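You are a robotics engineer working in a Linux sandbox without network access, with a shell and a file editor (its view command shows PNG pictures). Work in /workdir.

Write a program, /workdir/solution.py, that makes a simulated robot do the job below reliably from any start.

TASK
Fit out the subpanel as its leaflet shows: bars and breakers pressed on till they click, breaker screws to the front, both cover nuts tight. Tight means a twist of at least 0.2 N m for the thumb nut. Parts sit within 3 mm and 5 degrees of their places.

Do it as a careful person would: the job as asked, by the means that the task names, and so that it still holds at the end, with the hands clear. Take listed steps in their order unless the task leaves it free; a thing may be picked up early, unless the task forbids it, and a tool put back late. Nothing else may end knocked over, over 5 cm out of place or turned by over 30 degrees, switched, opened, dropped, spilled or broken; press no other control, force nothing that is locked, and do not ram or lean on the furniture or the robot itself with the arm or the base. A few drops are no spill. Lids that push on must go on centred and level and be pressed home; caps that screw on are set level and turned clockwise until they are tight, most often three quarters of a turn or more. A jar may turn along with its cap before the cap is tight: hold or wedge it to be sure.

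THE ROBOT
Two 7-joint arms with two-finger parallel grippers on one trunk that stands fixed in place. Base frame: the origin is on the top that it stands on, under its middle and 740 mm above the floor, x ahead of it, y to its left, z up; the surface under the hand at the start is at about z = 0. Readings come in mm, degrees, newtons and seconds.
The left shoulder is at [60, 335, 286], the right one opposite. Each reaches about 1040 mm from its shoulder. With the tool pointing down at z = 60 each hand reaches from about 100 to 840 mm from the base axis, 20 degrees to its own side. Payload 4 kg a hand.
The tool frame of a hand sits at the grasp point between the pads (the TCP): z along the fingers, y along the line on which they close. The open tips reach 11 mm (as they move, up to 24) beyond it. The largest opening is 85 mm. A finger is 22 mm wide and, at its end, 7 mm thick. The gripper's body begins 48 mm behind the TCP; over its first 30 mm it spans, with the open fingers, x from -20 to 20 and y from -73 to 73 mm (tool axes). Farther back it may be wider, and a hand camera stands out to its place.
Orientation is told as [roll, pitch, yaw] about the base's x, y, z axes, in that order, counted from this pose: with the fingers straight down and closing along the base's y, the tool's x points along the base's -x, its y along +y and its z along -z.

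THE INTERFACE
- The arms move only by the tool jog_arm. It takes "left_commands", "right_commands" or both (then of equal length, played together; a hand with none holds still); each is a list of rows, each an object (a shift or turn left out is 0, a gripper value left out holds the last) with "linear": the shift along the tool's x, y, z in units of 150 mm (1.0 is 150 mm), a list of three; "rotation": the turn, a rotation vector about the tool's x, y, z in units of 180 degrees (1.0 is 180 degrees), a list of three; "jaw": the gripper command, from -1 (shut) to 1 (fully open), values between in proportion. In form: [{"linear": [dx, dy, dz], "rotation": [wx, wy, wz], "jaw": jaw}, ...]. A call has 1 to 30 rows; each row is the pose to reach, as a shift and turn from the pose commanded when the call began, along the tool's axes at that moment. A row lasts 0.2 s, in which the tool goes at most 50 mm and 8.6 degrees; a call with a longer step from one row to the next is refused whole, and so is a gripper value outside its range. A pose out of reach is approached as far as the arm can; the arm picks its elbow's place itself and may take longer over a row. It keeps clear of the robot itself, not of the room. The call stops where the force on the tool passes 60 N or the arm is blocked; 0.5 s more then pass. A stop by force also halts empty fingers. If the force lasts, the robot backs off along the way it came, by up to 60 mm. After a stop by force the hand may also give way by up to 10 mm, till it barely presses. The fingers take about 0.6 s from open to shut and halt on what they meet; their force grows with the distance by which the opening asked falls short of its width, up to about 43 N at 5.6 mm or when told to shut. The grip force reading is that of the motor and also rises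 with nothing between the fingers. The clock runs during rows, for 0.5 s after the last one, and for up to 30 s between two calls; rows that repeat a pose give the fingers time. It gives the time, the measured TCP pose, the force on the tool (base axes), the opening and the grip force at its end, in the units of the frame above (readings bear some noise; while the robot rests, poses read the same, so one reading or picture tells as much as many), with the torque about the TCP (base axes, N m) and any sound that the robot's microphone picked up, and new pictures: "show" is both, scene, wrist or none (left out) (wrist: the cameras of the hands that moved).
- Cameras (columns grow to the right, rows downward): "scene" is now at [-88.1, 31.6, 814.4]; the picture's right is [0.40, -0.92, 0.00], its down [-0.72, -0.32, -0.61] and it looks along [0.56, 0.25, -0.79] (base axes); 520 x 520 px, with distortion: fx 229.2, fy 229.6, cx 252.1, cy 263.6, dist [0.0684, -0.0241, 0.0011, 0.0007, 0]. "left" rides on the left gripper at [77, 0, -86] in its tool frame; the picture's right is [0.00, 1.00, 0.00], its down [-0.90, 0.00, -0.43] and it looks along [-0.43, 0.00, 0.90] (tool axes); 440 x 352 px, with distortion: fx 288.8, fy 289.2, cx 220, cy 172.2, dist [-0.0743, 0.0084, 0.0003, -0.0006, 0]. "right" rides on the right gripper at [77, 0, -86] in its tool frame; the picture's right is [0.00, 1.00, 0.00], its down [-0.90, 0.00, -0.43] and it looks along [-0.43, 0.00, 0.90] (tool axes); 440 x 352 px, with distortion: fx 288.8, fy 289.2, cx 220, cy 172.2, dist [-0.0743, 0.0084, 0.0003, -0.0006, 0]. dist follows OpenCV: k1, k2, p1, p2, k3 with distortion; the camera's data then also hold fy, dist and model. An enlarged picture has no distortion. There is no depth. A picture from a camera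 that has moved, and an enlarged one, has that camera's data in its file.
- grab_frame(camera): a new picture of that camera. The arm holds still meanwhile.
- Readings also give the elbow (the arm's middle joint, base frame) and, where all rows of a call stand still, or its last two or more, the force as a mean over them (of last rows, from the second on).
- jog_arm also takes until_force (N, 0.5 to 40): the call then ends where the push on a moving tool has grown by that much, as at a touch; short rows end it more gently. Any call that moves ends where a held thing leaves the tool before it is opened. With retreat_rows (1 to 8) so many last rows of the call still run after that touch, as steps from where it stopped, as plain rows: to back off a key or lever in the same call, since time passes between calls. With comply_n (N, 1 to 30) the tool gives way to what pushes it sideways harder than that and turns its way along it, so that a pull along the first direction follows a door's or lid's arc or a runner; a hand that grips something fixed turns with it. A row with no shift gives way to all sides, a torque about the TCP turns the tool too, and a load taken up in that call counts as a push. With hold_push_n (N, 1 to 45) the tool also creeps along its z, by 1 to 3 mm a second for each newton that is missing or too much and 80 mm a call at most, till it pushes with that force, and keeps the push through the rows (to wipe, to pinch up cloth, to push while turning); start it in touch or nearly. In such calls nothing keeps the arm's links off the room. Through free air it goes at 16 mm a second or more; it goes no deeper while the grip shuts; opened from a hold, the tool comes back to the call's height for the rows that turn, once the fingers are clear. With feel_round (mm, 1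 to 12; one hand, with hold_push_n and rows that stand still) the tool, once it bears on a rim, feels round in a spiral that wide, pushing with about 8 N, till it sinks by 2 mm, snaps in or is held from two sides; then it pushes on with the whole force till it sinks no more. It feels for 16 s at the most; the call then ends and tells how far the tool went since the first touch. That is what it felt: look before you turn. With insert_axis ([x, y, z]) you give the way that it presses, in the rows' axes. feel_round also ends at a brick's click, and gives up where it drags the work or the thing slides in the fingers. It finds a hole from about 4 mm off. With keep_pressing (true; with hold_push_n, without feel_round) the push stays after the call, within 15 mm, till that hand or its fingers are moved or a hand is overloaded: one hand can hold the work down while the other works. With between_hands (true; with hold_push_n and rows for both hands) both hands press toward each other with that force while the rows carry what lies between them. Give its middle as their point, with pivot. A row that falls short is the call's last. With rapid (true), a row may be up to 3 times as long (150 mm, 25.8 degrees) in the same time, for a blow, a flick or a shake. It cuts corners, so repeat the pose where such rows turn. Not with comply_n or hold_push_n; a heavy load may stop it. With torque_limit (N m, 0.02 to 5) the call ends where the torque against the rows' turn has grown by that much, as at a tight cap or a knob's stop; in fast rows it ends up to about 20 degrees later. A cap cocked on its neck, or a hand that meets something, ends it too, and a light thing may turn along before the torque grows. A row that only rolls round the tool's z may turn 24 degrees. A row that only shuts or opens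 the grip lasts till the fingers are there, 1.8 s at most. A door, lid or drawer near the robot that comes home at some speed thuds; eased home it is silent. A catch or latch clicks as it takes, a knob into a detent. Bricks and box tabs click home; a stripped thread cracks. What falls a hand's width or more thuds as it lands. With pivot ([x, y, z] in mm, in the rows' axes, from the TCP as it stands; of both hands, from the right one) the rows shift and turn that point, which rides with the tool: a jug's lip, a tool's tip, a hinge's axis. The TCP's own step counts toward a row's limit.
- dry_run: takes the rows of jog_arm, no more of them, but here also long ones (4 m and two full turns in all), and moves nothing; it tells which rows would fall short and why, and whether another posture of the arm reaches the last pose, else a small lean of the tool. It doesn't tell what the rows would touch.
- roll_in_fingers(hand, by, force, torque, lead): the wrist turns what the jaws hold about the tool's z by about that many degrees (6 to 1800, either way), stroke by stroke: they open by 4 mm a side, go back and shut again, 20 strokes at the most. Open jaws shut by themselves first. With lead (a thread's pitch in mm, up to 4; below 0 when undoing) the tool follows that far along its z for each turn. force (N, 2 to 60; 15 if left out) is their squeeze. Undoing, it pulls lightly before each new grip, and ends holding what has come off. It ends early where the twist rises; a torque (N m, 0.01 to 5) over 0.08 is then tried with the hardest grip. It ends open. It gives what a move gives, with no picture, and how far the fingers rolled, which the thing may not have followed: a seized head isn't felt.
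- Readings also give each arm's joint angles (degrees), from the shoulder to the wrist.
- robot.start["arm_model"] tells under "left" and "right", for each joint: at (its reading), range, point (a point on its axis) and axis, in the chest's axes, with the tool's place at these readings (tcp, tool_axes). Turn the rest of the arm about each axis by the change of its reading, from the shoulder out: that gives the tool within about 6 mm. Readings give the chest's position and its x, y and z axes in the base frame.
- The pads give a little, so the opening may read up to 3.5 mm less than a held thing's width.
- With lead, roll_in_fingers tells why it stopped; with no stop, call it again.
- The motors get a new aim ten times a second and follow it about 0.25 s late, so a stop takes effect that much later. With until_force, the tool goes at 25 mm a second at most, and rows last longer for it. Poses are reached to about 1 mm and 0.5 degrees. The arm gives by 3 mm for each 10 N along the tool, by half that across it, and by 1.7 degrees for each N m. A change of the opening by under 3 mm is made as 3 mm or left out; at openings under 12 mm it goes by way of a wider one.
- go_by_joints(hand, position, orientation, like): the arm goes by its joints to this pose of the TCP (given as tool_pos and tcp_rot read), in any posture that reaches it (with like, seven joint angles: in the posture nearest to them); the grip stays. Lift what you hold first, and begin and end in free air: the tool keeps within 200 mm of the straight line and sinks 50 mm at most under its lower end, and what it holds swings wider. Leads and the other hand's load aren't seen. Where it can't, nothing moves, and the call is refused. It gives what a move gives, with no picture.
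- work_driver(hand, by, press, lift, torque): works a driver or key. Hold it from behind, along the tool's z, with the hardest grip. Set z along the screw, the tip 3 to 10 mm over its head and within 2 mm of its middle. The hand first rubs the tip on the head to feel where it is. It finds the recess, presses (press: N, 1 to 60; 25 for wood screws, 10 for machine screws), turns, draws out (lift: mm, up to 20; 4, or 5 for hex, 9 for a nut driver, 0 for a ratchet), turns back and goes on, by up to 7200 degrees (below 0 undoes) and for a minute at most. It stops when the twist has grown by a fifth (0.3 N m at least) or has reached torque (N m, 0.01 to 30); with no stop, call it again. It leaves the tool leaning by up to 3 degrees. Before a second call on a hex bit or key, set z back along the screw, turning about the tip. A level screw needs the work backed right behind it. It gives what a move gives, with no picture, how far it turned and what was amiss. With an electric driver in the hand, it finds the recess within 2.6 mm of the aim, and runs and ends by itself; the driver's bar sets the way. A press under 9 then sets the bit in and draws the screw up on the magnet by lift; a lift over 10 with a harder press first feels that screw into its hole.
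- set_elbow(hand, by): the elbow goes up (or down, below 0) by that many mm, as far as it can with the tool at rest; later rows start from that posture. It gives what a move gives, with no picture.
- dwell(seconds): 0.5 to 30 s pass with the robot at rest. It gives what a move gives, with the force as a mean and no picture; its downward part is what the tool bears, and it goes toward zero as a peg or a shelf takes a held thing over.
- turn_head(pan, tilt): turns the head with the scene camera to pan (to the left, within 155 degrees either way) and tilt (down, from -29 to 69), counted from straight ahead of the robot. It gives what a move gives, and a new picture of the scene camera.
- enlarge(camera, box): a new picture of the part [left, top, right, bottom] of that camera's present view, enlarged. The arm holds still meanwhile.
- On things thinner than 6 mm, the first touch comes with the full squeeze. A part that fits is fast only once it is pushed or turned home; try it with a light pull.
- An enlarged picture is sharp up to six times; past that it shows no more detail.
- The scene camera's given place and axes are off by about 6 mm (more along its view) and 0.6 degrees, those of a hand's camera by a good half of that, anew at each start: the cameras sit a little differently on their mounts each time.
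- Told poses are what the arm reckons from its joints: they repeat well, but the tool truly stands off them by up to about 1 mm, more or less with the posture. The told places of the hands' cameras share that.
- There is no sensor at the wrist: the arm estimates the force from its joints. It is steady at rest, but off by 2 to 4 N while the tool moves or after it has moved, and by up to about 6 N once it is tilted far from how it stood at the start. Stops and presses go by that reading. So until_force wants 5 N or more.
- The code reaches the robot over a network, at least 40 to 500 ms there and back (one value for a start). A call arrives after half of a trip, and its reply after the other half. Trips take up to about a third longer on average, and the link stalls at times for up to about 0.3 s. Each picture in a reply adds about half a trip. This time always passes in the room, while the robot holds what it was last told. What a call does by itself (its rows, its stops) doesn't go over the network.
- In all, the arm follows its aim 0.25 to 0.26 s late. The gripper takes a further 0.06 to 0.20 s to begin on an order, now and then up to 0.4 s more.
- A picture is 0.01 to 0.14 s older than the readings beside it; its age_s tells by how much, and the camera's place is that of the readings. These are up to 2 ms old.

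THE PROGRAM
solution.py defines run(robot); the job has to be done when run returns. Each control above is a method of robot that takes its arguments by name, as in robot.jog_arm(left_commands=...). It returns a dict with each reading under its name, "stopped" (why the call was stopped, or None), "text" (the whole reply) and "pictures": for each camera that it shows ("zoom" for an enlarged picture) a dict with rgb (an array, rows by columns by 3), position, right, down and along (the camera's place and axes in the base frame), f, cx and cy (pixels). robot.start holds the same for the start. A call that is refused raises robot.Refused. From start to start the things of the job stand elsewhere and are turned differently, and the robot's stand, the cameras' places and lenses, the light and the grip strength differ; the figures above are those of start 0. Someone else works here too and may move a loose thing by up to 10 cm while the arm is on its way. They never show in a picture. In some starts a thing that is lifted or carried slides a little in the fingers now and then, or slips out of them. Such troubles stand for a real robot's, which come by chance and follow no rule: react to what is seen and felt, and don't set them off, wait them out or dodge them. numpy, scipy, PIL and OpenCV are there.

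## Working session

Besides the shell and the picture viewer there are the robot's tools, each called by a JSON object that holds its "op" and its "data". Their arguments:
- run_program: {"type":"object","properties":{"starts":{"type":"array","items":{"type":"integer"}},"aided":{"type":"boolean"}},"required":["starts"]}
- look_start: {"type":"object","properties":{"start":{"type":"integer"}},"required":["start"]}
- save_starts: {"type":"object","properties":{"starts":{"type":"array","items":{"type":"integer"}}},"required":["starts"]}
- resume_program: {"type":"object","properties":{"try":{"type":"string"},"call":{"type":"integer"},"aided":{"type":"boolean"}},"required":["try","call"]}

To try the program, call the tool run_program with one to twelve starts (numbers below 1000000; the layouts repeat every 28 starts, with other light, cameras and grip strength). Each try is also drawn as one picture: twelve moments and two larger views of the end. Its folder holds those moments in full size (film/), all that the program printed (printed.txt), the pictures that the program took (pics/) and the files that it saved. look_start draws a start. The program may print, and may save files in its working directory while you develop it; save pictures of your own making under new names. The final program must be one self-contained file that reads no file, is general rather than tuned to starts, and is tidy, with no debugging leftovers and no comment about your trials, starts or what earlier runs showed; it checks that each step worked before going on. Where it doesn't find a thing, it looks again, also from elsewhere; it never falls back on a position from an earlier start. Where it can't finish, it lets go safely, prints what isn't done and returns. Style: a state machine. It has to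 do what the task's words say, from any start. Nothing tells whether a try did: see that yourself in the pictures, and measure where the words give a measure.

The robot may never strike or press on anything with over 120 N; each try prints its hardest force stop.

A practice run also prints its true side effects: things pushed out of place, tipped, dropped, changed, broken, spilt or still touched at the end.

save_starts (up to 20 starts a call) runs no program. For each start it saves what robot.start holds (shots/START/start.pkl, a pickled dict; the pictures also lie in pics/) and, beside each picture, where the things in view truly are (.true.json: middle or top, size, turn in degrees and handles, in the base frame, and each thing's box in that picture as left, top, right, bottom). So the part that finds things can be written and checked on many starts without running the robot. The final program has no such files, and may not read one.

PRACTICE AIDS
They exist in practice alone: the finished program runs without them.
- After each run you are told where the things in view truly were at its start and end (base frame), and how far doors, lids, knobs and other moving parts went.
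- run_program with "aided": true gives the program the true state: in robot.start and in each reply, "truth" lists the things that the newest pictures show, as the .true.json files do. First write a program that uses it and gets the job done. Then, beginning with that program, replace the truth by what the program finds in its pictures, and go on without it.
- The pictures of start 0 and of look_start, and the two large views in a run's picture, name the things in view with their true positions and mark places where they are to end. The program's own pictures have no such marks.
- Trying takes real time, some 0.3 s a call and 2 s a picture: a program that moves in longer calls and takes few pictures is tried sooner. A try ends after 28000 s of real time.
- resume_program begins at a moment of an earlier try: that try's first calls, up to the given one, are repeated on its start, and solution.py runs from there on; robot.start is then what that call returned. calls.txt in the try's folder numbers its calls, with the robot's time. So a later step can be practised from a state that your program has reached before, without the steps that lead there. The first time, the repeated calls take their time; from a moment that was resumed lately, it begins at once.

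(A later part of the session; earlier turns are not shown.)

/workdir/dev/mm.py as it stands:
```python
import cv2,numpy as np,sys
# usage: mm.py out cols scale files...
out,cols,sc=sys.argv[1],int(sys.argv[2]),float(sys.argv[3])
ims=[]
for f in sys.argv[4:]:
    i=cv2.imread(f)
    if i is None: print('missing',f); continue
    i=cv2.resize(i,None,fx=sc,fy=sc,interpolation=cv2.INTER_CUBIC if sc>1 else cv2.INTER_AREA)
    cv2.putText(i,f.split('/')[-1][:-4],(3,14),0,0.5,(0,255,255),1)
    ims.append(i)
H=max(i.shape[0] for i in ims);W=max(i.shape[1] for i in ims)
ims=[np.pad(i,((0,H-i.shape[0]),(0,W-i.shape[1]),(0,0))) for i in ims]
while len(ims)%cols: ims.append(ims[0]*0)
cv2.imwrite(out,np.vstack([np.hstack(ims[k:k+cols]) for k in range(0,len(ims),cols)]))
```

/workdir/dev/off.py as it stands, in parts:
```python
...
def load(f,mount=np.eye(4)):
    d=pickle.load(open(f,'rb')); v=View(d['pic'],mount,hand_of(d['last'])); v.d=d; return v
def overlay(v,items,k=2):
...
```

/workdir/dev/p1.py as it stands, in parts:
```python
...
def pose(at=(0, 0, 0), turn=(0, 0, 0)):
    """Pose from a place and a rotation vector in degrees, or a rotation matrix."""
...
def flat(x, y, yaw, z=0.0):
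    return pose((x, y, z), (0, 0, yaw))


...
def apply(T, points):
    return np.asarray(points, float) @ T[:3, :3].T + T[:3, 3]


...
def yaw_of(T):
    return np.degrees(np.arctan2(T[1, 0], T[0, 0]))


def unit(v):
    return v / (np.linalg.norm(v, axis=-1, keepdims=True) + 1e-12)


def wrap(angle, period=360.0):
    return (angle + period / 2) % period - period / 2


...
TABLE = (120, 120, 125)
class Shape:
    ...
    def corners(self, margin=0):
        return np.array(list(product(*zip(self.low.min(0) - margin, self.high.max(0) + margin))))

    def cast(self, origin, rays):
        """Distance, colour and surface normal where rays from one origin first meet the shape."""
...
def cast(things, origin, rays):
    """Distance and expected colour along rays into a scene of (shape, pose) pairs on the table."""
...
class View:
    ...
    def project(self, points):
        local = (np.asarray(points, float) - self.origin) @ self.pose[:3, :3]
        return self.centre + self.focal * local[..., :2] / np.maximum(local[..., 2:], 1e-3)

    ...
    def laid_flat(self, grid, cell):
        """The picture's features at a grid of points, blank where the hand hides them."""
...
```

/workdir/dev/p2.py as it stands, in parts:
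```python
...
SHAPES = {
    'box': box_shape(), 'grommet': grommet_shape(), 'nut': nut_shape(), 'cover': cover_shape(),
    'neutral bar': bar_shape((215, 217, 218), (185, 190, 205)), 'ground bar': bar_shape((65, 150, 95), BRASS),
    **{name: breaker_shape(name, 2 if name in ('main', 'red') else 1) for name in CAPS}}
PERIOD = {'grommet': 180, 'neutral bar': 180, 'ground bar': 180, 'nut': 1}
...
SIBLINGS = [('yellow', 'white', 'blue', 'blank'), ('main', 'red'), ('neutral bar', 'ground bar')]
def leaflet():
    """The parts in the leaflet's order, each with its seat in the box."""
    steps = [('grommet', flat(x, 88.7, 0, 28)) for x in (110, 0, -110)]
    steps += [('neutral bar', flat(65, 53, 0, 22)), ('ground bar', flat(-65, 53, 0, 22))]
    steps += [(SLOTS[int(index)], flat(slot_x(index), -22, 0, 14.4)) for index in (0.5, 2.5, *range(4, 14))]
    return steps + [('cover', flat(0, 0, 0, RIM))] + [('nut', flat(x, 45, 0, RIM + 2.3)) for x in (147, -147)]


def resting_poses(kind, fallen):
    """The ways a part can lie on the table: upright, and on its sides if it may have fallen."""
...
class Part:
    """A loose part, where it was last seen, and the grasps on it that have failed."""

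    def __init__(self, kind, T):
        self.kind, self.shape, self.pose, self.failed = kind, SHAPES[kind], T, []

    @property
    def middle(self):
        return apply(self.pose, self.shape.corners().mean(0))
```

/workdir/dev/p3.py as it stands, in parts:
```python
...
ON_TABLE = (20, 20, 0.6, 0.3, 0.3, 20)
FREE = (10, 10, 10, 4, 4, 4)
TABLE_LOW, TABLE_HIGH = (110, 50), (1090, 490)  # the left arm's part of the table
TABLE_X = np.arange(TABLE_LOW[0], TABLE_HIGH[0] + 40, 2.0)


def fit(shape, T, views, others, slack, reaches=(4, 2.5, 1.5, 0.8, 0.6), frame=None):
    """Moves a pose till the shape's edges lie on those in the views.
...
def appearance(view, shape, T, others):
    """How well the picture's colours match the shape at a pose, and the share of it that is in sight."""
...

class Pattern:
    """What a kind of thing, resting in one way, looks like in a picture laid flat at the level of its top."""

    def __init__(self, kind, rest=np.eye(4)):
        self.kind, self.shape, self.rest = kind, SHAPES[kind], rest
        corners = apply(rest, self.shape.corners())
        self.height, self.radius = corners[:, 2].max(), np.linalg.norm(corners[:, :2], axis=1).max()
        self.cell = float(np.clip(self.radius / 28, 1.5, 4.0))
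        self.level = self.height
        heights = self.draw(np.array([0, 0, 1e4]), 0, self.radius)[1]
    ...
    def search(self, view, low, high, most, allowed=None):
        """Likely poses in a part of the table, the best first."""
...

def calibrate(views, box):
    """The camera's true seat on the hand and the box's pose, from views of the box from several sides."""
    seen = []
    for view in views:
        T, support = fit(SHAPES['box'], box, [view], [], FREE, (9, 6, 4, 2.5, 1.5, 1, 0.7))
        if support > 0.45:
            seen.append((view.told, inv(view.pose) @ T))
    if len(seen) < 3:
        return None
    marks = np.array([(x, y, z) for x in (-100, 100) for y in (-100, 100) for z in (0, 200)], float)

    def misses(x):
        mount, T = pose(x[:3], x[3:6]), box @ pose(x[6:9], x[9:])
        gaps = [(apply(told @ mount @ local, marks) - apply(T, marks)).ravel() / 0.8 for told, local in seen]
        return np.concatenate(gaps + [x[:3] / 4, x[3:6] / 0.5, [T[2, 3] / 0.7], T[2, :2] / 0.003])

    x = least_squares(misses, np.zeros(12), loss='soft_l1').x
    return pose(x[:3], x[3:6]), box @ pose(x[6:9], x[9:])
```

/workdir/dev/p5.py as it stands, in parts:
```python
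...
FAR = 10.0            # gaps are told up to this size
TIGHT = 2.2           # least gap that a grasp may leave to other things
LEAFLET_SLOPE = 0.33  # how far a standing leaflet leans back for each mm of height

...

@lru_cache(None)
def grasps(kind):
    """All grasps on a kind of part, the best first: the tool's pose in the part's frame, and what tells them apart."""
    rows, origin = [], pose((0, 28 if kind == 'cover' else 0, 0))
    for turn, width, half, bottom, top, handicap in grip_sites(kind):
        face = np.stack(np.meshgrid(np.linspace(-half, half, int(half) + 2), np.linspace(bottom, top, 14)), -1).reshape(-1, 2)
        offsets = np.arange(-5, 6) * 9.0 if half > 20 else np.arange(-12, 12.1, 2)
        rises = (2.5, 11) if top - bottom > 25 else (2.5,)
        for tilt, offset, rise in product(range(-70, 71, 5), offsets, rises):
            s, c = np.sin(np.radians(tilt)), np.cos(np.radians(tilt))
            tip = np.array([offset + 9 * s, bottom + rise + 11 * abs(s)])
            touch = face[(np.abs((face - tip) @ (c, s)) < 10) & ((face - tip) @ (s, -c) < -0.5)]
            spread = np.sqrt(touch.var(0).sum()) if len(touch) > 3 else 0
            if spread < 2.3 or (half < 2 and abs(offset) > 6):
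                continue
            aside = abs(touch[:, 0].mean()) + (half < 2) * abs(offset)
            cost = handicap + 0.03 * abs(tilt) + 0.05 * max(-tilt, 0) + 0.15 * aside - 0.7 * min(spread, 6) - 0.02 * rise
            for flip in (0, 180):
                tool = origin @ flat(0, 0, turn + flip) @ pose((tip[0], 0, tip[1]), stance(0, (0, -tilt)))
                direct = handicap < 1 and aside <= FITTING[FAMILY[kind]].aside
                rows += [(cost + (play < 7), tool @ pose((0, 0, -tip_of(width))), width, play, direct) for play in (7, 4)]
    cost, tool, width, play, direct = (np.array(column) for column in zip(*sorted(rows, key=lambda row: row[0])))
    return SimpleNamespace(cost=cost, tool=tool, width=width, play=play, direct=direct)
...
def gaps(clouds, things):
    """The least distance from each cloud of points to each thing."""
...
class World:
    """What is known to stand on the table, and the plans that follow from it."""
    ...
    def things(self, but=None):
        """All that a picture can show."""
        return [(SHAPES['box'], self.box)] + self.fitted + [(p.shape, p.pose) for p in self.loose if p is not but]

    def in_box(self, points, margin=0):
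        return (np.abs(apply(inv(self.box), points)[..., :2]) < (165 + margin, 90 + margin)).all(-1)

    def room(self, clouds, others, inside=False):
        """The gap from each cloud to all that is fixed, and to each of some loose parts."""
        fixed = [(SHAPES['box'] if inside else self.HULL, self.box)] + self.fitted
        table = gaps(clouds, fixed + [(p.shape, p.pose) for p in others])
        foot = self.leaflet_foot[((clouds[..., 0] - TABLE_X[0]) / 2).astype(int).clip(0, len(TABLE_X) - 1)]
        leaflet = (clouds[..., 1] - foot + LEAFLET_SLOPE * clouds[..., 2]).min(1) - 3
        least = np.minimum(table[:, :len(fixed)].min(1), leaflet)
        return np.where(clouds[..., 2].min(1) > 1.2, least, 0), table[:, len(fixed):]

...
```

```bash
cd /workdir; cat dev/xlib.py dev/off.py dev/build.sh dev/t3.py dev/x3.py dev/x5.py; ls runs/007_start0 shots | head -80; cat shots/0/pics/000_scene.true.json | head -50
```

```text
import pickle
np.set_printoptions(suppress=True,linewidth=200,precision=2)
CAL0=(pose([3.486,-0.128,-3.643],[-0.008,0.19,0.193]), flat(549.44,214.18,-0.1))
def P(T): return f'{T[:3,3].round(2)} {turn_of(T).round(2)}'
def show(a,t):
    r=a.reply
    extra=[l for l in r['text'].split('\n') if not l.startswith(('left_','right_','chest','head','time','left joints','right joints'))]
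    print(f"{t}: t={r['time']} p={r['left_tool_pos']} r={r['left_tcp_rot']} F={r['left_force']} M={r['left_wrist_torque']} w={r['left_width']} g={r['left_gripper_force']} stop={r['stopped']}",' | '.join(extra)[:400])
def overlay(v,items,k=2):
    im=cv2.resize(v.rgb.clip(0,255).astype(np.uint8),None,fx=k,fy=k,interpolation=cv2.INTER_CUBIC)
    for shape,T in items:
        e=Edges(v,shape,T,[o for o in items if o[1] is not T]+v.hand)
        if len(e.points)<2: continue
        e.find(T,0.8)
        for p,w,m in zip(v.project(apply(T,e.points)),e.weight,e.misses(T)):
            c=(0,255,0) if (w>0 and abs(m)<0.45) else (255,0,0) if w>0 else (255,0,255)
            cv2.circle(im,tuple(np.int32(((p+.5)*k-.5)*8)),8,c,-1,cv2.LINE_AA,3)
    return im[...,::-1].copy()
def keep(a,v,name,items=()):
    cv2.imwrite(name+'.png',overlay(v,list(items),1.5))
    pickle.dump(dict(view=v.__dict__|dict(hand=None,rgb=v.rgb.astype(np.uint8)),tool=a.tool,opening=a.opening,items=[([k for k in SHAPES if SHAPES[k] is s][0],T) for s,T in items]),open(name+'.pkl','wb'))
def around(kind,T,pad=8):
    s=SHAPES[kind]
    return apply(T,list(product(*zip(s.low.min(0)-pad,s.high.max(0)+pad))))
def xstart(robot):
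    a=Arm(robot); a.mount,box=CAL0
    if robot.start['time']<0.1:
        a.park_right_arm()
        a.unwind(); a.go(pose((550,330,250),stance(0)))
    return a,box
def xpick(a,box,kind,T,tipz,width,spin=0,name='a',off=(0,0),tilt=0):
    oth=[(SHAPES['box'],box)]
    def G(): return flat(*off,spin)@pose((0,0,tipz+11*abs(np.sin(np.radians(tilt)))),stance(0,(0,-tilt)))@pose((0,0,-tip_of(width)))
    a.go(raised(a.aim,max(0,170-a.aim[2,3])),raised(T@G(),110),raised(T@G(),65),opening=85); a.call('dwell',seconds=0.5)
    v=a.look(around(kind,T,12)); T,sup=fit(SHAPES[kind],T,[v],oth,ON_TABLE); keep(a,v,name+'_pre',[(SHAPES[kind],T)])
    print(kind,P(T),sup)
    a.go(raised(T@G(),40),opening=width+14); a.go(T@G(),step=5,until_force=8); show(a,'down'); a.trim(T@G(),within=0.6); show(a,'trim')
    a.grip(0); show(a,'grip')
    held=inv(a.tool)@T
    a.shift((0,0,90),step=20); show(a,'lift')
    return held
def xhover(a,box,kind,held,goal,h,name,others=[]):
    up=goal@inv(held)
    a.go(raised(up,max(h,80)),raised(up,h),step=30); a.call('dwell',seconds=0.5); show(a,'hover')
    T=a.tool@held
    v=a.look(np.vstack([around(kind,T,10),around(kind,goal,25)]))
    T2,sup=fit(SHAPES[kind],T,[v],[(SHAPES['box'],box)]+others,(2,2,2,2,2,2))
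    B,sb=fit(SHAPES['box'],box,[v],[(SHAPES[kind],T2)]+others,(2,2,0.4,0.15,0.15,0.15),(2.5,1.5,1,0.7),frame=pose(goal[:3,3]))
    print('in hand change',P(inv(T)@T2),sup,'box change at goal',P(inv(goal)@B@inv(box)@goal),sb)
    keep(a,v,name+'_hover',[(SHAPES[kind],T2),(SHAPES['box'],B)])
    return inv(a.tool)@T2,B@inv(box)@goal
import pickle,glob,sys,time,json
for _f in sorted(glob.glob('/workdir/dev/p[0-9].py')): exec(compile(open(_f).read(),_f,'exec'))
from lib import rpy2R
def hand_of(l):
    T=pose(l['left_tool_pos'],rpy2R(l['left_tcp_rot'])); w=l['left_width']/2
    s=Shape(); tip=24.3-0.94*(57.15-np.sqrt(57.15**2-(w-4.9)**2))
    for k in (-1,1):
        s.block((-13,13),(k*(w-2),k*(w+9)),(tip-40,tip+2),UNKNOWN,edges=None)
        s.block((-20,20),(k*(w-3),k*(w+35)),(tip-75,tip-33),UNKNOWN,edges=None)
    return [(s,T)]
def load(f,mount=np.eye(4)):
    d=pickle.load(open(f,'rb')); v=View(d['pic'],mount,hand_of(d['last'])); v.d=d; return v
def overlay(v,items,k=2):
    im=cv2.resize(v.rgb.clip(0,255).astype(np.uint8),None,fx=k,fy=k,interpolation=cv2.INTER_CUBIC)
    for shape,T in items:
        e=Edges(v,shape,T,[o for o in items if o[1] is not T]+v.hand)
        if len(e.points)<2: continue
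        e.find(T,0.8)
        for p,w,m in zip(v.project(apply(T,e.points)),e.weight,e.misses(T)):
            c=(0,255,0) if (w>0 and abs(m)<0.45) else (255,0,0) if w>0 else (255,0,255)
            cv2.circle(im,tuple(np.int32(((p+.5)*k-.5)*8)),8,c,-1,cv2.LINE_AA,3)
    return im[...,::-1].copy()
np.set_printoptions(suppress=True,linewidth=160,precision=2)
#!/bin/bash
# build.sh [extra dev files]: concatenates the parts into solution.py
cd /workdir/dev; cat p[0-9].py "$@" > ../solution.py; python -m py_compile ../solution.py && wc -l ../solution.py
from off import *
P={k:Pattern(k) for k in SHAPES}
cal=pickle.load(open('../tmp/cal.pkl','rb'))
COUNT={'grommet':3,'nut':2,'yellow':4,'blue':3,'white':2}
NM={'cable grommet':'grommet','thumb nut':'nut','subpanel cover':'cover','blank filler':'blank','red double breaker':'red'}
for s in map(int,sys.argv[1:]):
    d=f'../runs/007_start{s}/'; m,box=cal[s]
    truth={}
    for f in glob.glob(d+'*.pkl'):
        for t in pickle.load(open(f,'rb'))['truth'] or []:
            truth[tuple(t['centre'][:2])]=(NM.get(t['name'],t['name'].replace(' breaker','')),t['yaw'])
    out=lambda p:(np.abs(p-box[:2,3])>(165,90)).any(-1)
    rows=[]
    t=time.time()
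    for n in ('s0','s1','s2','s3'):
        v=load(d+n+'.pkl',m)
        for k in (['cover'] if n=='s0' else [k for k in P if k not in('box','cover')]):
            for T in P[k].search(v,(120,70),(1080,480),COUNT.get(k,1)+2,out):
                oth=[(SHAPES['box'],box)]
                T,sup=fit(SHAPES[k],T,[v],oth,ON_TABLE,(4,2.5,1.5,1))
                a,vis=appearance(v,SHAPES[k],T,oth)
                c=min(truth,key=lambda c:np.hypot(*(T[:2,3]-c))); e=np.hypot(*(T[:2,3]-c))
                ok=truth[c][0]==k and e<4 and abs(wrap(yaw_of(T)-truth[c][1]-180,PERIOD.get(k,360)))<6
                rows.append((ok,k,n,T[:2,3],yaw_of(T),sup,a,vis,truth[c][0] if e<25 else '',e,c))
    print(s,'time',time.time()-t,len(rows))
    for c,(k,y) in truth.items():
        print('  T',k,c,' | '.join(f'{r[2]} {r[5]:.2f} {r[6]:.2f} v{r[7]:.1f} e{r[9]:.1f}' for r in rows if r[0] and r[10]==c))
    for r in sorted([r for r in rows if not r[0]],key=lambda r:-r[5]*r[6])[:7]: print('  F',r[1],r[2],r[3].round(),round(r[4]),f'{r[5]:.2f} {r[6]:.2f} v{r[7]:.1f}',r[8],round(r[9],1))
def run(robot):
    a,box=xstart(robot)
    oth=[(SHAPES['main'],box@flat(slot_x(0.5),-22,0,14.4)),(SHAPES['red'],box@flat(slot_x(2.5),-22,0,14.4))]
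    a.grip(85); a.shift((0,0,100)); nuts=[flat(377,345,0),flat(462.5,406,0)]
    T=flat(239,298,88)
    G=pose((0,28,11+11*np.sin(np.radians(30))),stance(0,(0,-30)))@pose((0,0,-tip_of(21.5)))
    a.go(raised(T@G,110),opening=85); a.call('dwell',seconds=0.5); show(a,'over')
    v=a.look(); T,sup=fit(SHAPES['cover'],T,[v],[(SHAPES['box'],box)],ON_TABLE); keep(a,v,'c_pre',[(SHAPES['cover'],T)]); print(P(T),sup)
    a.go(raised(T@G,30),opening=45); a.go(T@G,step=5,until_force=8); show(a,'down'); 
    a.grip(0); show(a,'grip'); held=inv(a.tool)@T
    a.shift((0,0,40),step=8); a.call('dwell',seconds=0.5); show(a,'lift')
    v=a.look(); T2,sup=fit(SHAPES['cover'],a.tool@held,[v],[(SHAPES['box'],box)],(3,3,3,3,3,3)); keep(a,v,'c_lift',[(SHAPES['cover'],T2)]); print(P(inv(a.tool@held)@T2),sup); held=inv(a.tool)@T2
    a.shift((0,0,80),step=20)
    goal=box@flat(0,0,0,56)
    a.go(raised(goal@inv(held),65),step=20)
    held,goal=xhover(a,box,'cover',held,goal,32,'c',oth)
    held,goal=xhover(a,box,'cover',held,goal,18,'c2',oth)
    tgt=goal@inv(held)
    a.go(raised(tgt,17)); a.trim(raised(tgt,17),held[:3,3]); show(a,'trim'); print('tgt',P(tgt))
    a.shift((0,0,-24),step=3,until_force=8); show(a,'down'); print('   part',P(inv(goal)@a.tool@held))
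    a.shift((0,0,-4),step=3); show(a,'press'); print('   part',P(inv(goal)@a.tool@held))
    a.go(a.tool); a.grip(45); a.shift((0,0,90)); a.grip(85)
    v=a.look(); T,s=fit(SHAPES['cover'],goal,[v],[(SHAPES['box'],box)]+oth,(2,2,2,2,2,2)); print('after',P(inv(goal)@T),s); keep(a,v,'c_after',[(SHAPES['cover'],T)])
    oth.append((SHAPES['cover'],goal))
    n=max(nuts,key=lambda n:n[1,3])
    held=xpick(a,box,'nut',flat(n[0,3],n[1,3],0),3,23.7,name='n')
    goal=box@flat(147,45,0,58.3)
    held,goal=xhover(a,box,'nut',held,goal,18,'n',oth)
    tgt=pose(goal[:3,3],stance(0))@pose(-held[:3,3]); print('held',P(held))
    a.go(raised(tgt,14)); a.trim(raised(tgt,14),held[:3,3]); show(a,'trim'); print('tgt',P(tgt))
    a.shift((0,0,-14),step=2,until_force=6); show(a,'down'); print('   part',P(inv(goal)@a.tool@held))
    a.shift((0,0,-2),step=2); show(a,'press'); print('   part',P(inv(goal)@a.tool@held))
    r=a.call('roll_in_fingers',hand='left',by=720,force=15,lead=1.0,torque=0.3); show(a,'roll'); print(a.reply['text'][:300]); print('   part',P(inv(goal)@a.tool@held))
    v=a.look(around('nut',goal,15)); keep(a,v,'n_r1',[])
    for i in range(3):
        r=a.call('roll_in_fingers',hand='left',by=1080,force=15,lead=1.0,torque=0.3); show(a,'roll'); print([k for k in a.reply]); print('   part',P(inv(goal)@a.tool@held))
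        v=a.look(around('nut',goal,15)); keep(a,v,f'n_r{i+2}',[])
def run(robot):
    a,box=xstart(robot)
    show(a,'begin'); a.unwind(); a.go(pose((696.4,259.2,88),stance(0))); a.trim(pose((696.4,259.2,88),stance(0))); show(a,'at')
    a.grip(0); show(a,'grip')
    for k in range(8):
        a.jog([a.aim@flat(0,0,1.5)]*3); print('turn',k,a.reply['left_tcp_rot'][2],a.reply['left_wrist_torque'],a.reply['left_width'],'crack' in a.reply['text'])
        if abs(a.reply['left_wrist_torque'][2])>0.7: break
    a.go(a.tool); a.grip(45); a.shift((0,0,70))
    for spin in (0,90):
        a.go(pose((470,375,150),stance(spin)),opening=16)
        for z in (48,36,24,18,12,4):
            a.go(pose((470,360 if spin==0 else 335,z+24.3),stance(spin)))
            a.shift((0,-50,0),step=5,until_force=6); print(spin,'d',round(58.3-(a.tool[2,3]-24.3),1),'out',round(a.tool[1,3]-305.2-(a.opening/2 if spin==0 else 0),1),a.opening)
            a.shift((0,8,0))
        a.shift((0,20,0)); a.shift((0,0,120))
    held=xpick(a,box,'nut',flat(377,345,0),5,25.7,name='u',tilt=0)
    goal=box@flat(-147,45,0,58.3)
    tgt=pose(goal[:3,3],stance(0))@pose(-held[:3,3])
    a.go(raised(tgt,60),raised(tgt,14)); a.trim(raised(tgt,14),held[:3,3],0.5); show(a,'trim')
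    a.shift((0,0,-14),step=3,until_force=6); show(a,'down'); print('   part',P(inv(goal)@a.tool@held))
    a.grip(38); c=pose(goal[:3,3]+(0,0,6+5+23.6),stance(0)); a.go(c); a.trim(c,within=0.5); show(a,'centred')
    v=a.look(around('nut',goal,15)); keep(a,v,'n_r0',[])
    for i in range(4):
        a.call('roll_in_fingers',hand='left',by=1800,force=15,lead=1.0,torque=0.45); show(a,'roll')
        v=a.look(around('nut',goal,15)); keep(a,v,f'n_r{i+1}',[])
        if a.reply['stopped']: break
    a.aim=a.tool; a.grip(0); show(a,'grip')
    for k in range(8):
        a.jog([a.aim@flat(0,0,1.5)]*3); print('turn',k,a.reply['left_tcp_rot'][2],a.reply['left_wrist_torque'],a.reply['left_width'],'crack' in a.reply['text'])
        if abs(a.reply['left_wrist_torque'][2])>0.7: break
runs/007_start0:
c0.pkl
c0.png
c0z.pkl
c0z.png
c1.pkl
c1.png
c1z.pkl
c1z.png
c2.pkl
c2.png
c2z.pkl
c2z.png
c3.pkl
c3.png
c3z.pkl
c3z.png
calls.txt
film
film.png
pics
printed.txt
s0.pkl
s0.png
s0a.pkl
s0a.png
s0b.pkl
s0b.png
s1.pkl
s1.png
s1a.pkl
s1a.png
s1b.pkl
s1b.png
s2.pkl
s2.png
s2a.pkl
s2a.png
s2b.pkl
s2b.png
s3.pkl
s3.png
s3a.pkl
s3a.png
s3b.pkl
s3b.png
solution.py

shots:
0
1
11
12
13
14
15
16
17
18
19
2
3
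4
6
7
8
9
{"time_s": 0.0, "things": [{"name": "cable grommet", "centre": [610.0, 326.0, 14.0], "size": [32.0, 13.0, 27.0], "yaw": 166.0, "tilt": 0, "foot_top_z": [0.0, 27.0], "box": [255, 238, 261, 246]}, {"name": "cable grommet", "centre": [665.0, 412.0, 14.0], "size": [32.0, 13.0, 27.0], "yaw": 178.0, "tilt": 0, "foot_top_z": [0.0, 27.0], "box": [244, 226, 249, 234]}, {"name": "cable grommet", "centre": [610.0, 439.0, 14.0], "size": [32.0, 13.0, 27.0], "yaw": -169.0, "tilt": 0, "foot_top_z": [0.0, 27.0], "box": [235, 231, 239, 240]}, {"name": "subpanel cover", "centre": [249.0, 231.0, 12.0], "size": [332.0, 182.0, 24.0], "yaw": -92.0, "tilt": 0, "foot_top_z": [0.0, 24.0], "box": [196, 282, 293, 359]}, {"name": "neutral bar", "centre": [467.0, 355.0, 12.0], "size": [110.0, 15.0, 23.0], "yaw": -176.0, "tilt": 0, "foot_top_z": [0.0, 23.0], "box": [233, 252, 246, 273]}, {"name": "ground bar", "centre": [622.0, 373.0, 12.0], "size": [110.0, 15.0, 23.0], "yaw": 175.0, "tilt": 0, "foot_top_z": [0.0, 23.0], "box": [243, 230, 257, 247]}, {"name": "main breaker", "centre": [736.0, 127.0, 34.0], "size": [37.0, 75.0, 67.0], "yaw": -177.0, "tilt": 0, "foot_top_z": [0.0, 67.0], "box": [300, 226, 316, 244]}, {"name": "red double breaker", "centre": [835.0, 385.0, 34.0], "size": [37.0, 75.0, 67.0], "yaw": -166.0, "tilt": 0, "foot_top_z": [0.0, 67.0], "box": [257, 201, 273, 216]}, {"name": "yellow breaker", "centre": [912.0, 273.0, 34.0], "size": [18.0, 75.0, 67.0], "yaw": 155.0, "tilt": 0, "foot_top_z": [0.0, 67.0], "box": [283, 199, 296, 214]}, {"name": "yellow breaker", "centre": [727.0, 325.0, 34.0], "size": [18.0, 75.0, 67.0], "yaw": -178.0, "tilt": 0, "foot_top_z": [0.0, 67.0], "box": [259, 218, 275, 230]}, {"name": "white breaker", "centre": [978.0, 160.0, 34.0], "size": [18.0,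 75.0, 67.0], "yaw": 176.0, "tilt": 0, "foot_top_z": [0.0, 67.0], "box": [305, 197, 322, 210]}, {"name": "blue breaker", "centre": [799.0, 250.0, 34.0], "size": [18.0, 75.0, 67.0], "yaw": -174.0, "tilt": 0, "foot_top_z": [0.0, 67.0], "box": [278, 213, 295, 227]}, {"name": "white breaker", "centre": [907.0, 392.0, 34.0], "size": [18.0, 75.0, 67.0], "yaw": -171.0, "tilt": 0, "foot_top_z": [0.0, 67.0], "box": [261, 194, 276, 207]}, {"name": "yellow breaker", "centre": [824.0, 123.0, 34.0], "size": [18.0, 75.0, 67.0], "yaw": 163.0, "tilt": 0, "foot_top_z": [0.0, 67.0], "box": [304, 216, 321, 232]}, {"name": "blue breaker", "centre": [979.0, 265.0, 34.0], "size": [18.0, 75.0, 67.0], "yaw": 152.0, "tilt": 0, "foot_top_z": [0.0, 67.0], "box": [288, 192, 301, 207]}, {"name": "blue breaker", "centre": [923.0, 104.0, 34.0], "size": [18.0, 75.0, 67.0], "yaw": 149.0, "tilt": 0, "foot_top_z": [0.0, 67.0], "box": [314, 206, 328, 221]}]}
```

View /workdir/runs/007_start0/s1.png

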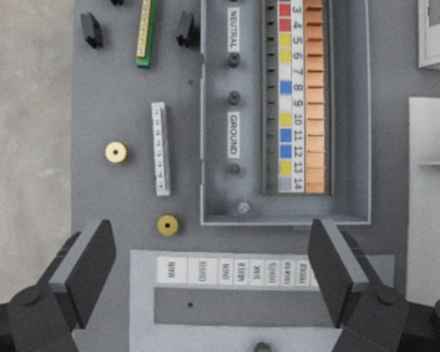

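```bash
cd /workdir; cat runs/007_start0/solution.py | tail -40; python dev/mm.py tmp/m.png 4 1 runs/007_start{0,2,13,19}/s{0,1,2,3}.png; nproc; free -g
```

```text
            if n<=30 or r['stopped']: break
        p1,R1=s.pose(h)
        e=np.linalg.norm(p1-p)
        if e>2: print('move err',h,np.round(p),np.round(p1-p,1), r['text'][:300])
        return r
    def look(s,h,campos,target,up):
        z=np.array(target,float)-campos; z/=np.linalg.norm(z)
        y=-np.array(up,float); y-=z*(y@z); y/=np.linalg.norm(y); x=np.cross(y,z)
        R=np.array([x,y,z]).T@CAM_R.T
        return np.array(campos)-R@CAM_P,R
    def snap(s,cam,name,box=None):
        r=s.call('grab_frame',camera=cam) if box is None else s.call('enlarge',camera=cam,box=box)
        pic=r['pictures'][cam if box is None else 'zoom']
        cv2.imwrite(name+'.png',pic['rgb'][...,::-1])
        pickle.dump(dict(pic=pic,truth=r.get('truth'),last={k:v for k,v in s.last.items() if k not in('pictures','truth','arm_model')}),open(name+'.pkl','wb'))
        return pic
def ori(yaw,tilt=0,az=0):
    a=np.radians(az)
    return Rot.from_rotvec(np.radians(tilt)*np.array([np.sin(a),-np.cos(a),0])).as_matrix()@rpy2R([0,0,yaw])
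def proj(pic,P):
    d=np.array(P,float)-pic['position']
    x=d@pic['right']/(d@pic['along']); y=d@pic['down']/(d@pic['along'])
    g=1-0.0743*(x*x+y*y)
    return np.array([pic['cx']+pic['f']*x*g,pic['cy']+pic['f']*y*g])
def zoomat(b,pic,P,mm,name,cam='left'):
    u,v=proj(pic,P); w=int(max(73,mm*288.8/((np.array(P)-pic['position'])@pic['along']))); h=w*0.8
    u=np.clip(u,w/2,440-w/2); v=np.clip(v,h/2,352-h/2)
    return b.snap(cam,name,[int(u-w/2),int(v-h/2),int(u-w/2)+w,int(v-h/2)+int(h)])
def run(robot):
    b=Bot(robot)
    p,_=b.pose('right'); b.move('right',[p[0],p[1],420]); b.move('right',[380,-330,420])
    views=[('c0',[520,340,280],-90,0,0,1),('s0',[440,260,380],180,0,0,1),('s1',[440,290,350],180,25.4,0,1),('s2',[640,290,350],180,25.4,0,1),('s3',[840,270,340],180,25.4,0,1),
           ('c1',[500,215,290],180,45,0,0),('c2',[620,215,240],180,0,0,0),('c3',[530,150,280],90,0,0,0)]
    for n,c,yaw,tilt,az,z in views:
        R=ori(yaw,tilt,az)
        b.move('left',np.array(c)-R@CAM_P,R)
        b.snap('left',n)
        if n[0]=='s':
            b.snap('left',n+'a',[10,0,230,220]); b.snap('left',n+'b',[210,0,430,220])
        else: b.snap('left',n+'z',[70,0,370,240])
2
               total        used        free      shared  buff/cache   available
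Mem:               3           0           3           0           0           3
Swap:              0           0           0
```

View /workdir/tmp/m.png

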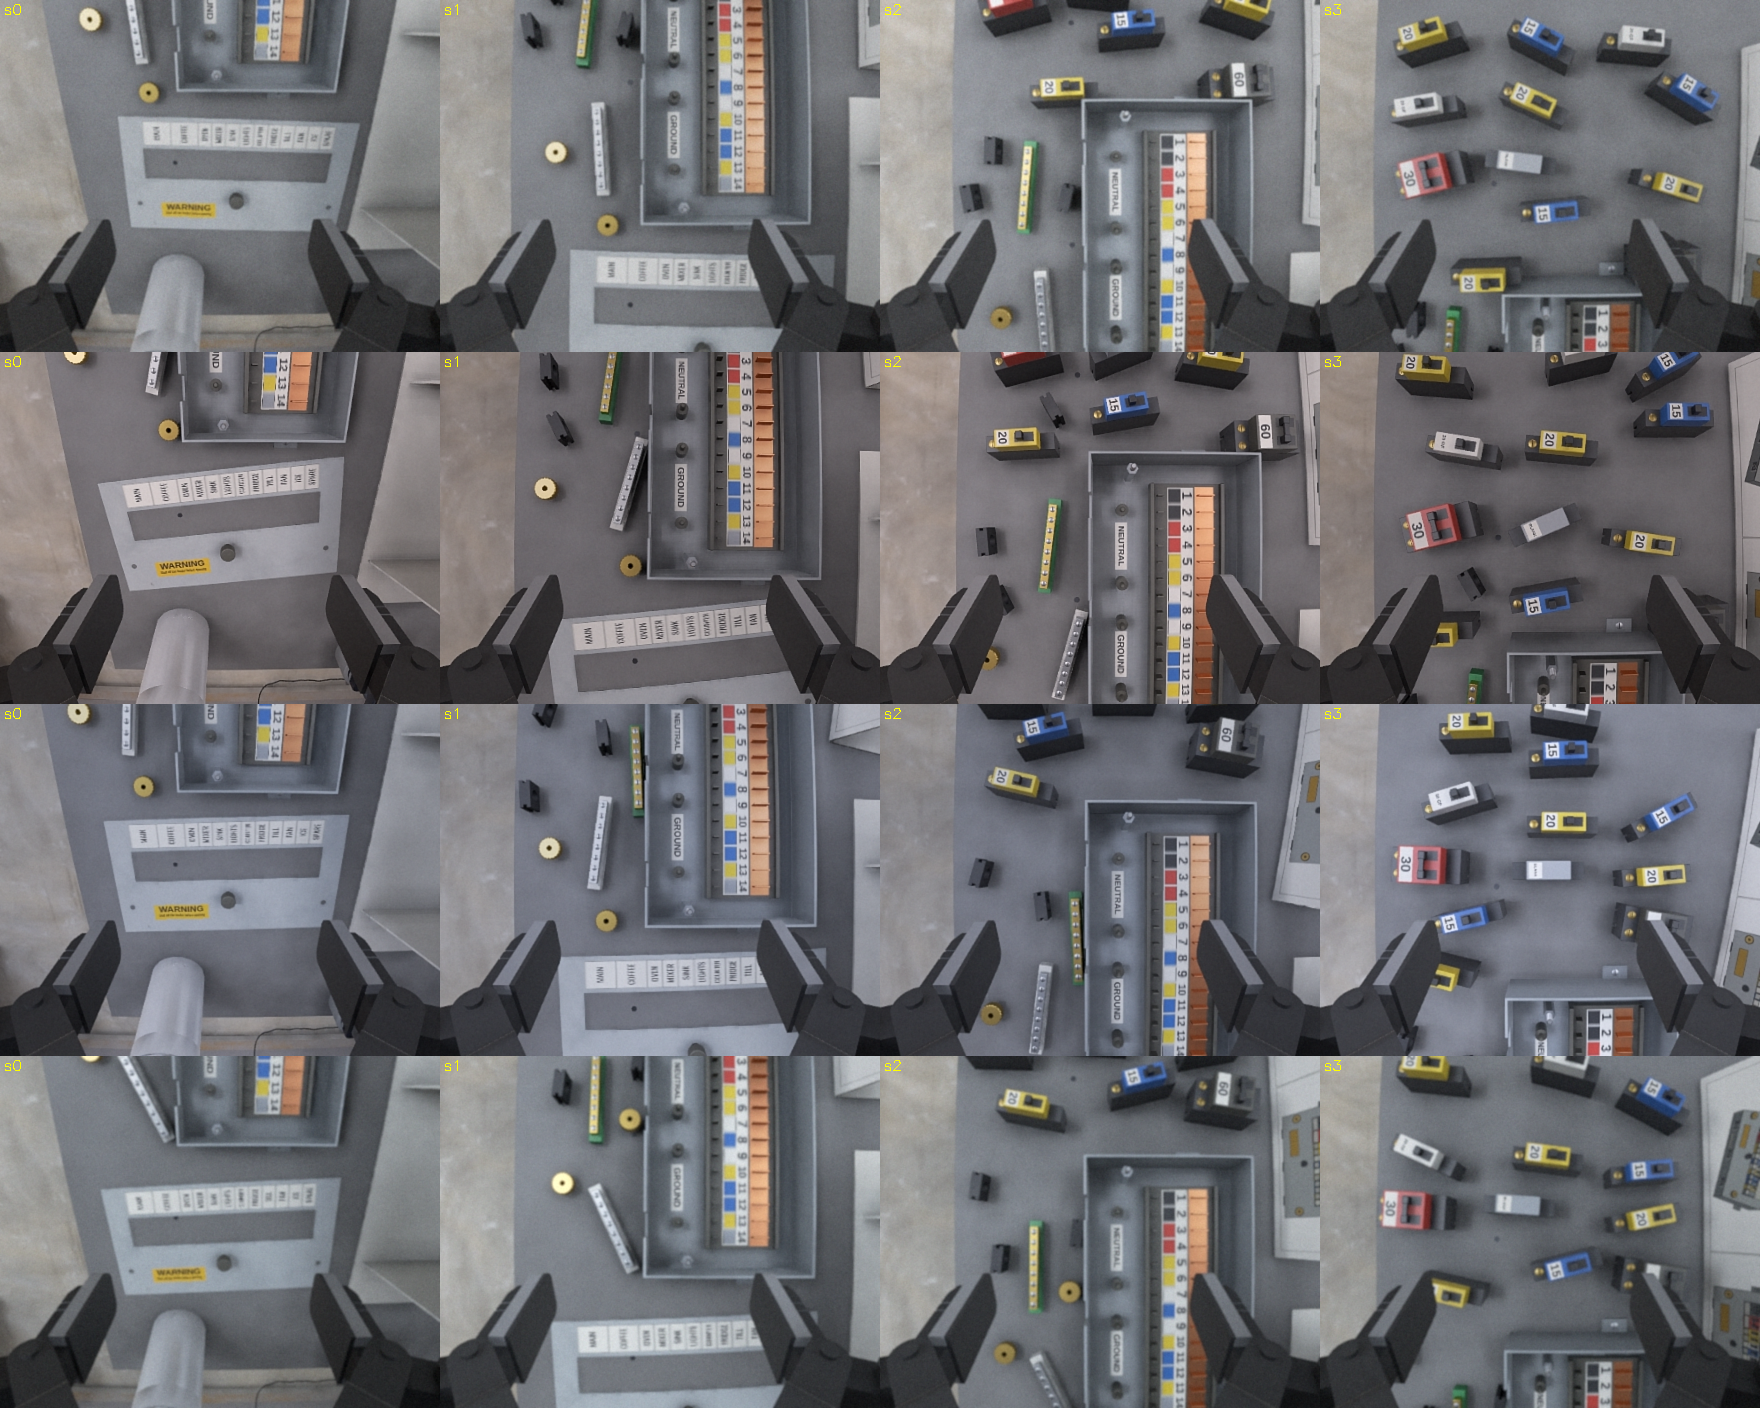

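```bash
cd /workdir/dev; python - <<'EOF'
s=open('p3.py').read()
s=s.replace('''class Pattern:
    """What a kind''','''def identify(view, kind, T, others, slack=ON_TABLE):
    """Fits a part near a pose, and tells it from its siblings and from itself turned end for end."""
    T, support = fit(SHAPES[kind], T, [view], others, slack)
    kinds = next((group for group in SIBLINGS if kind in group), (kind,))
    (match, in_sight), best, turn = max((appearance(view, SHAPES[k], T @ flat(0, 0, turn), others), k, turn)
                                        for k in kinds for turn in range(0, 360, 360 if kind in PERIOD else 180))
    if (best, turn) != (kind, 0):
        T, support = fit(SHAPES[best], T @ flat(0, 0, turn), [view], others, slack)
    return Sighting(best, T, min(support, match), in_sight)


class Pattern:
    """What a kind''')
s=s.replace('''TABLE_X = np.arange(TABLE_LOW[0], TABLE_HIGH[0] + 40, 2.0)
''','''TABLE_X = np.arange(TABLE_LOW[0], TABLE_HIGH[0] + 40, 2.0)
Sighting = namedtuple('Sighting', 'kind pose score in_sight')
''')
s=s.replace('''def calibrate(views, box):''','''@lru_cache(None)
def patterns(kind, fallen):
    return [Pattern(kind, rest) for rest in resting_poses(kind, fallen)]


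def leaflet_foot(view, things):
    """For each x, how far left the large pale sheets that stand at the right side reach."""
    x, y = np.meshgrid(TABLE_X, np.arange(-40, 130, 2.0))
    grid = np.dstack([x, y, 0 * x])
    light = view.laid_flat(grid, 2)[..., 0]
    rays = unit(grid - view.origin).reshape(-1, 3)
    hidden = (cast(things, view.origin, rays)[1] != TABLE).any(1).reshape(x.shape)
    pale = (light > 0.14) & (cv2.dilate(hidden.astype(np.uint8), np.ones((7, 7), np.uint8)) == 0)
    pale = cv2.morphologyEx(pale.astype(np.uint8), cv2.MORPH_OPEN, np.ones((2, 9), np.uint8))
    sheets = np.zeros(x.shape, np.uint8)
    for contour in cv2.findContours(pale, cv2.RETR_EXTERNAL, cv2.CHAIN_APPROX_SIMPLE)[0]:
        if cv2.contourArea(cv2.convexHull(contour)) > 700:
            cv2.fillConvexPoly(sheets, cv2.convexHull(contour), 1)
    return np.where(sheets > 0, y, -1e3).max(0)


def calibrate(views, box):''')
open('p3.py','w').write(s)
s=open('p5.py').read()
s=s.replace('''    def room(self, clouds, others, inside=False):''','''    def confirm(self, view, part):
        """Measures a part anew, or forgets it if it has gone; tells whether it was seen."""
        others = self.things(part)
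        if appearance(view, part.shape, part.pose, others)[1] < 0.55:
            return False
        seen = identify(view, part.kind, part.pose, others, part.slack)
        if seen.score > (SEEN if seen.kind == part.kind else SURE):
            part.kind, part.shape, part.pose = seen.kind, SHAPES[seen.kind], seen.pose
        elif seen.score < GONE:
            self.loose.remove(part)
        return seen.score > SEEN

    def discover(self, view, kinds, fallen=False):
        """Adds the parts of some kinds that a view shows where none was known."""
        def vacant(places):
            points = np.concatenate([places, 0 * places[..., :1]], -1)
            free = ~self.in_box(points) | fallen
            for part in self.loose:
                free &= np.linalg.norm(places - part.middle[:2], axis=-1) > 16
            return free

        guesses = [(kind, T) for kind in kinds for pattern in patterns(kind, fallen)
                   for T in pattern.search(view, TABLE_LOW, TABLE_HIGH, kinds[kind] + 2, vacant)]
        sightings = [identify(view, kind, T, self.things()) for kind, T in guesses]
        for seen in sorted(sightings, key=lambda s: -s.score):
            part = Part(seen.kind, seen.pose)
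            core = apply(part.pose, 0.7 * part.shape.corners() + 0.3 * part.shape.corners().mean(0))
            apart = gaps(np.vstack([core, part.middle])[None], [(p.shape, p.pose) for p in self.loose]).min(initial=FAR) > 0
            if seen.score > SURE and seen.in_sight > 0.6 and apart:
                self.loose.append(part)

    def room(self, clouds, others, inside=False):''')
s=s.replace('''LEAFLET_SLOPE = 0.33 ''','''GONE, SEEN, SURE = 0.3, 0.45, 0.55  # how well a part must match a picture
LEAFLET_SLOPE = 0.33 ''')
open('p5.py','w').write(s)
s=open('p2.py').read()
s=s.replace('''    @property
    def middle(self):''','''    @property
    def slack(self):
        """How freely a fit may move it: one that stands or lies flat on the table stays so."""
        low = apply(self.pose, self.shape.corners())[:, 2].min()
        return ON_TABLE if abs(low) < 2.5 and np.abs(self.pose[2, :3]).max() > 0.998 else FREE

    @property
    def middle(self):''')
open('p2.py','w').write(s)
EOF
cat > t7.py <<'EOF'
from off import *
cal=pickle.load(open('../tmp/cal.pkl','rb'))
NM={'cable grommet':'grommet','thumb nut':'nut','subpanel cover':'cover','blank filler':'blank','red double breaker':'red'}
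need=Counter(k for k,_ in leaflet())
out={}
for s in map(int,sys.argv[1:]):
    d=f'../runs/007_start{s}/'; m,box=cal[s]
    truth={}
    for f in glob.glob(d+'*.pkl'):
        for t in pickle.load(open(f,'rb'))['truth'] or []:
            truth[tuple(t['centre'][:2])]=(NM.get(t['name'],t['name'].replace(' breaker','')),t['yaw'])
    w=World(box); t=time.time(); ims=[]
    vs=[load(d+n+'.pkl',m) for n in ('s3','s2','s1','s0')]
    for v in vs:
        for p in list(w.loose): w.confirm(v,p)
        w.discover(v,need-Counter(p.kind for p in w.loose))
    for v in vs:
        f=leaflet_foot(v,w.things()); w.leaflet_foot=np.maximum(w.leaflet_foot,f)
        im=overlay(v,w.things(),1)
        for q in v.project(np.c_[TABLE_X,f,0*f][f>-100]): cv2.circle(im,tuple(np.int32(q)),1,(0,0,255),-1)
        ims.append(im)
    cv2.imwrite(f'../tmp/sv{s}.png',np.hstack(ims))
    print(s,'time',round(time.time()-t,1),'missing',dict(need-Counter(p.kind for p in w.loose)),'extra',dict(Counter(p.kind for p in w.loose)-need))
    for p in w.loose:
        c=min(truth,key=lambda c:np.hypot(*(p.pose[:2,3]-c))); e=np.hypot(*(p.pose[:2,3]-c)); dy=wrap(yaw_of(p.pose)-truth[c][1]-180,PERIOD.get(p.kind,360))
        if truth[c][0]!=p.kind or e>2 or abs(dy)>3: print('   ',p.kind,p.pose[:3,3],truth[c],c,round(e,1),round(dy,1))
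    out[s]=(box,[(p.kind,p.pose) for p in w.loose],w.leaflet_foot)
pickle.dump(out,open('../tmp/layouts.pkl','wb'))
EOF
python t7.py 0 2 6 11 13 18 19; cd ..; python dev/mm.py tmp/m.png 1 1 tmp/sv{2,6,11,19}.png
```

```text
0 time 14.8 missing {'grommet': 1, 'neutral bar': 1} extra {}
    blue [921.5  102.43  -0.05] ('blue', 149.0) (923.0, 104.0) 2.2 0.3
    yellow [983.46 388.12  -0.13] ('white', -171.0) (907.0, 392.0) 76.6 7.2
    blank [848.23 285.73  -0.04] ('blue', -174.0) (799.0, 250.0) 60.8 -13.5
    yellow [822.51 121.66  -0.13] ('yellow', 163.0) (824.0, 123.0) 2.0 -0.5
    main [734.45 125.46  -0.07] ('main', -177.0) (736.0, 127.0) 2.2 0.4
    nut [462.46 405.64  -0.04] ('neutral bar', -176.0) (467.0, 355.0) 50.8 0.1
    nut [376.82 344.32  -0.03] ('neutral bar', -176.0) (467.0, 355.0) 90.8 0.0
2 time 16.9 missing {'grommet': 1, 'neutral bar': 1, 'white': 1, 'blue': 1, 'nut': 1} extra {}
    yellow [1001.4   387.59   -0.1 ] ('white', 171.0) (918.0, 353.0) 90.3 3.2
    blue [953.81 122.87  -0.01] ('blue', -179.0) (953.0, 125.0) 2.3 0.2
    yellow [823.06 161.24   0.01] ('yellow', 172.0) (822.0, 163.0) 2.1 -0.1
    blank [840.63 266.26  -0.08] ('blue', -170.0) (764.0, 266.0) 76.6 13.5
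    grommet [623.03 423.95  -0.01] ('grommet', -175.0) (621.0, 425.0) 2.3 0.2
    ground bar [617.78 349.75   0.01] ('ground bar', 173.0) (616.0, 351.0) 2.2 -0.4
    nut [394.27 323.67  -0.04] ('neutral bar', 164.0) (488.0, 328.0) 93.8 -0.1
6 time 15.0 missing {'blue': 1} extra {}
    yellow [955.61 375.79  -0.12] ('white', 174.0) (903.0, 373.0) 52.7 30.9
    blank [741.86 140.86  -0.18] ('blue', -178.0) (802.0, 215.0) 95.5 -25.7
    nut [501.53 318.71  -0.03] ('neutral bar', 179.0) (428.0, 364.0) 86.4 -0.3
    nut [402.83 402.1   -0.03] ('neutral bar', 179.0) (428.0, 364.0) 45.7 -0.2
11 time 16.8 missing {'grommet': 1, 'neutral bar': 1, 'yellow': 1, 'white': 1} extra {}
    blank [735.31 398.57  -0.02] ('yellow', -166.0) (729.0, 299.0) 99.8 -32.9
    nut [464.43 421.24  -0.02] ('grommet', 173.0) (513.0, 419.0) 48.6 0.2
    nut [440.8  367.4   -0.06] ('grommet', -178.0) (494.0, 361.0) 53.6 0.2
    grommet [631.4  321.52  -0.01] ('grommet', -173.0) (644.0, 334.0) 17.7 67.0
13 time 14.8 missing {'grommet': 1, 'neutral bar': 1, 'white': 1, 'nut': 1} extra {}
    yellow [992.61 340.15  -0.09] ('white', -163.0) (917.0, 358.0) 77.7 -16.1
    yellow [889.91 245.49   0.15] ('yellow', 179.0) (892.0, 246.0) 2.1 0.1
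    blank [842.14 260.49  -0.05] ('yellow', 179.0) (892.0, 246.0) 51.9 1.0
    nut [385.12 351.62  -0.03] ('neutral bar', 173.0) (478.0, 360.0) 93.3 -0.4
18 time 13.0 missing {'neutral bar': 1, 'ground bar': 1} extra {}
    yellow [974.69 400.26  -0.16] ('white', 170.0) (922.0, 397.0) 52.8 3.2
    blank [843.08 246.22  -0.11] ('yellow', 172.0) (887.0, 250.0) 44.1 5.4
    nut [489.52 334.16  -0.03] ('ground bar', -176.0) (576.0, 337.0) 86.5 -0.0
    nut [456.8  379.44  -0.05] ('grommet', -148.0) (508.0, 423.0) 67.2 0.0
19 time 16.4 missing {'neutral bar': 1, 'yellow': 1, 'white': 1} extra {}
    red [857.17 406.36   0.1 ] ('red', 177.0) (856.0, 408.0) 2.0 -0.4
    blank [863.01 289.97  -0.07] ('yellow', 173.0) (912.0, 262.0) 56.4 1.9
    nut [563.86 322.98   0.  ] ('ground bar', 179.0) (593.0, 364.0) 50.3 -0.0
    nut [488.68 402.21  -0.01] ('neutral bar', -155.0) (435.0, 343.0) 79.9 0.5
```

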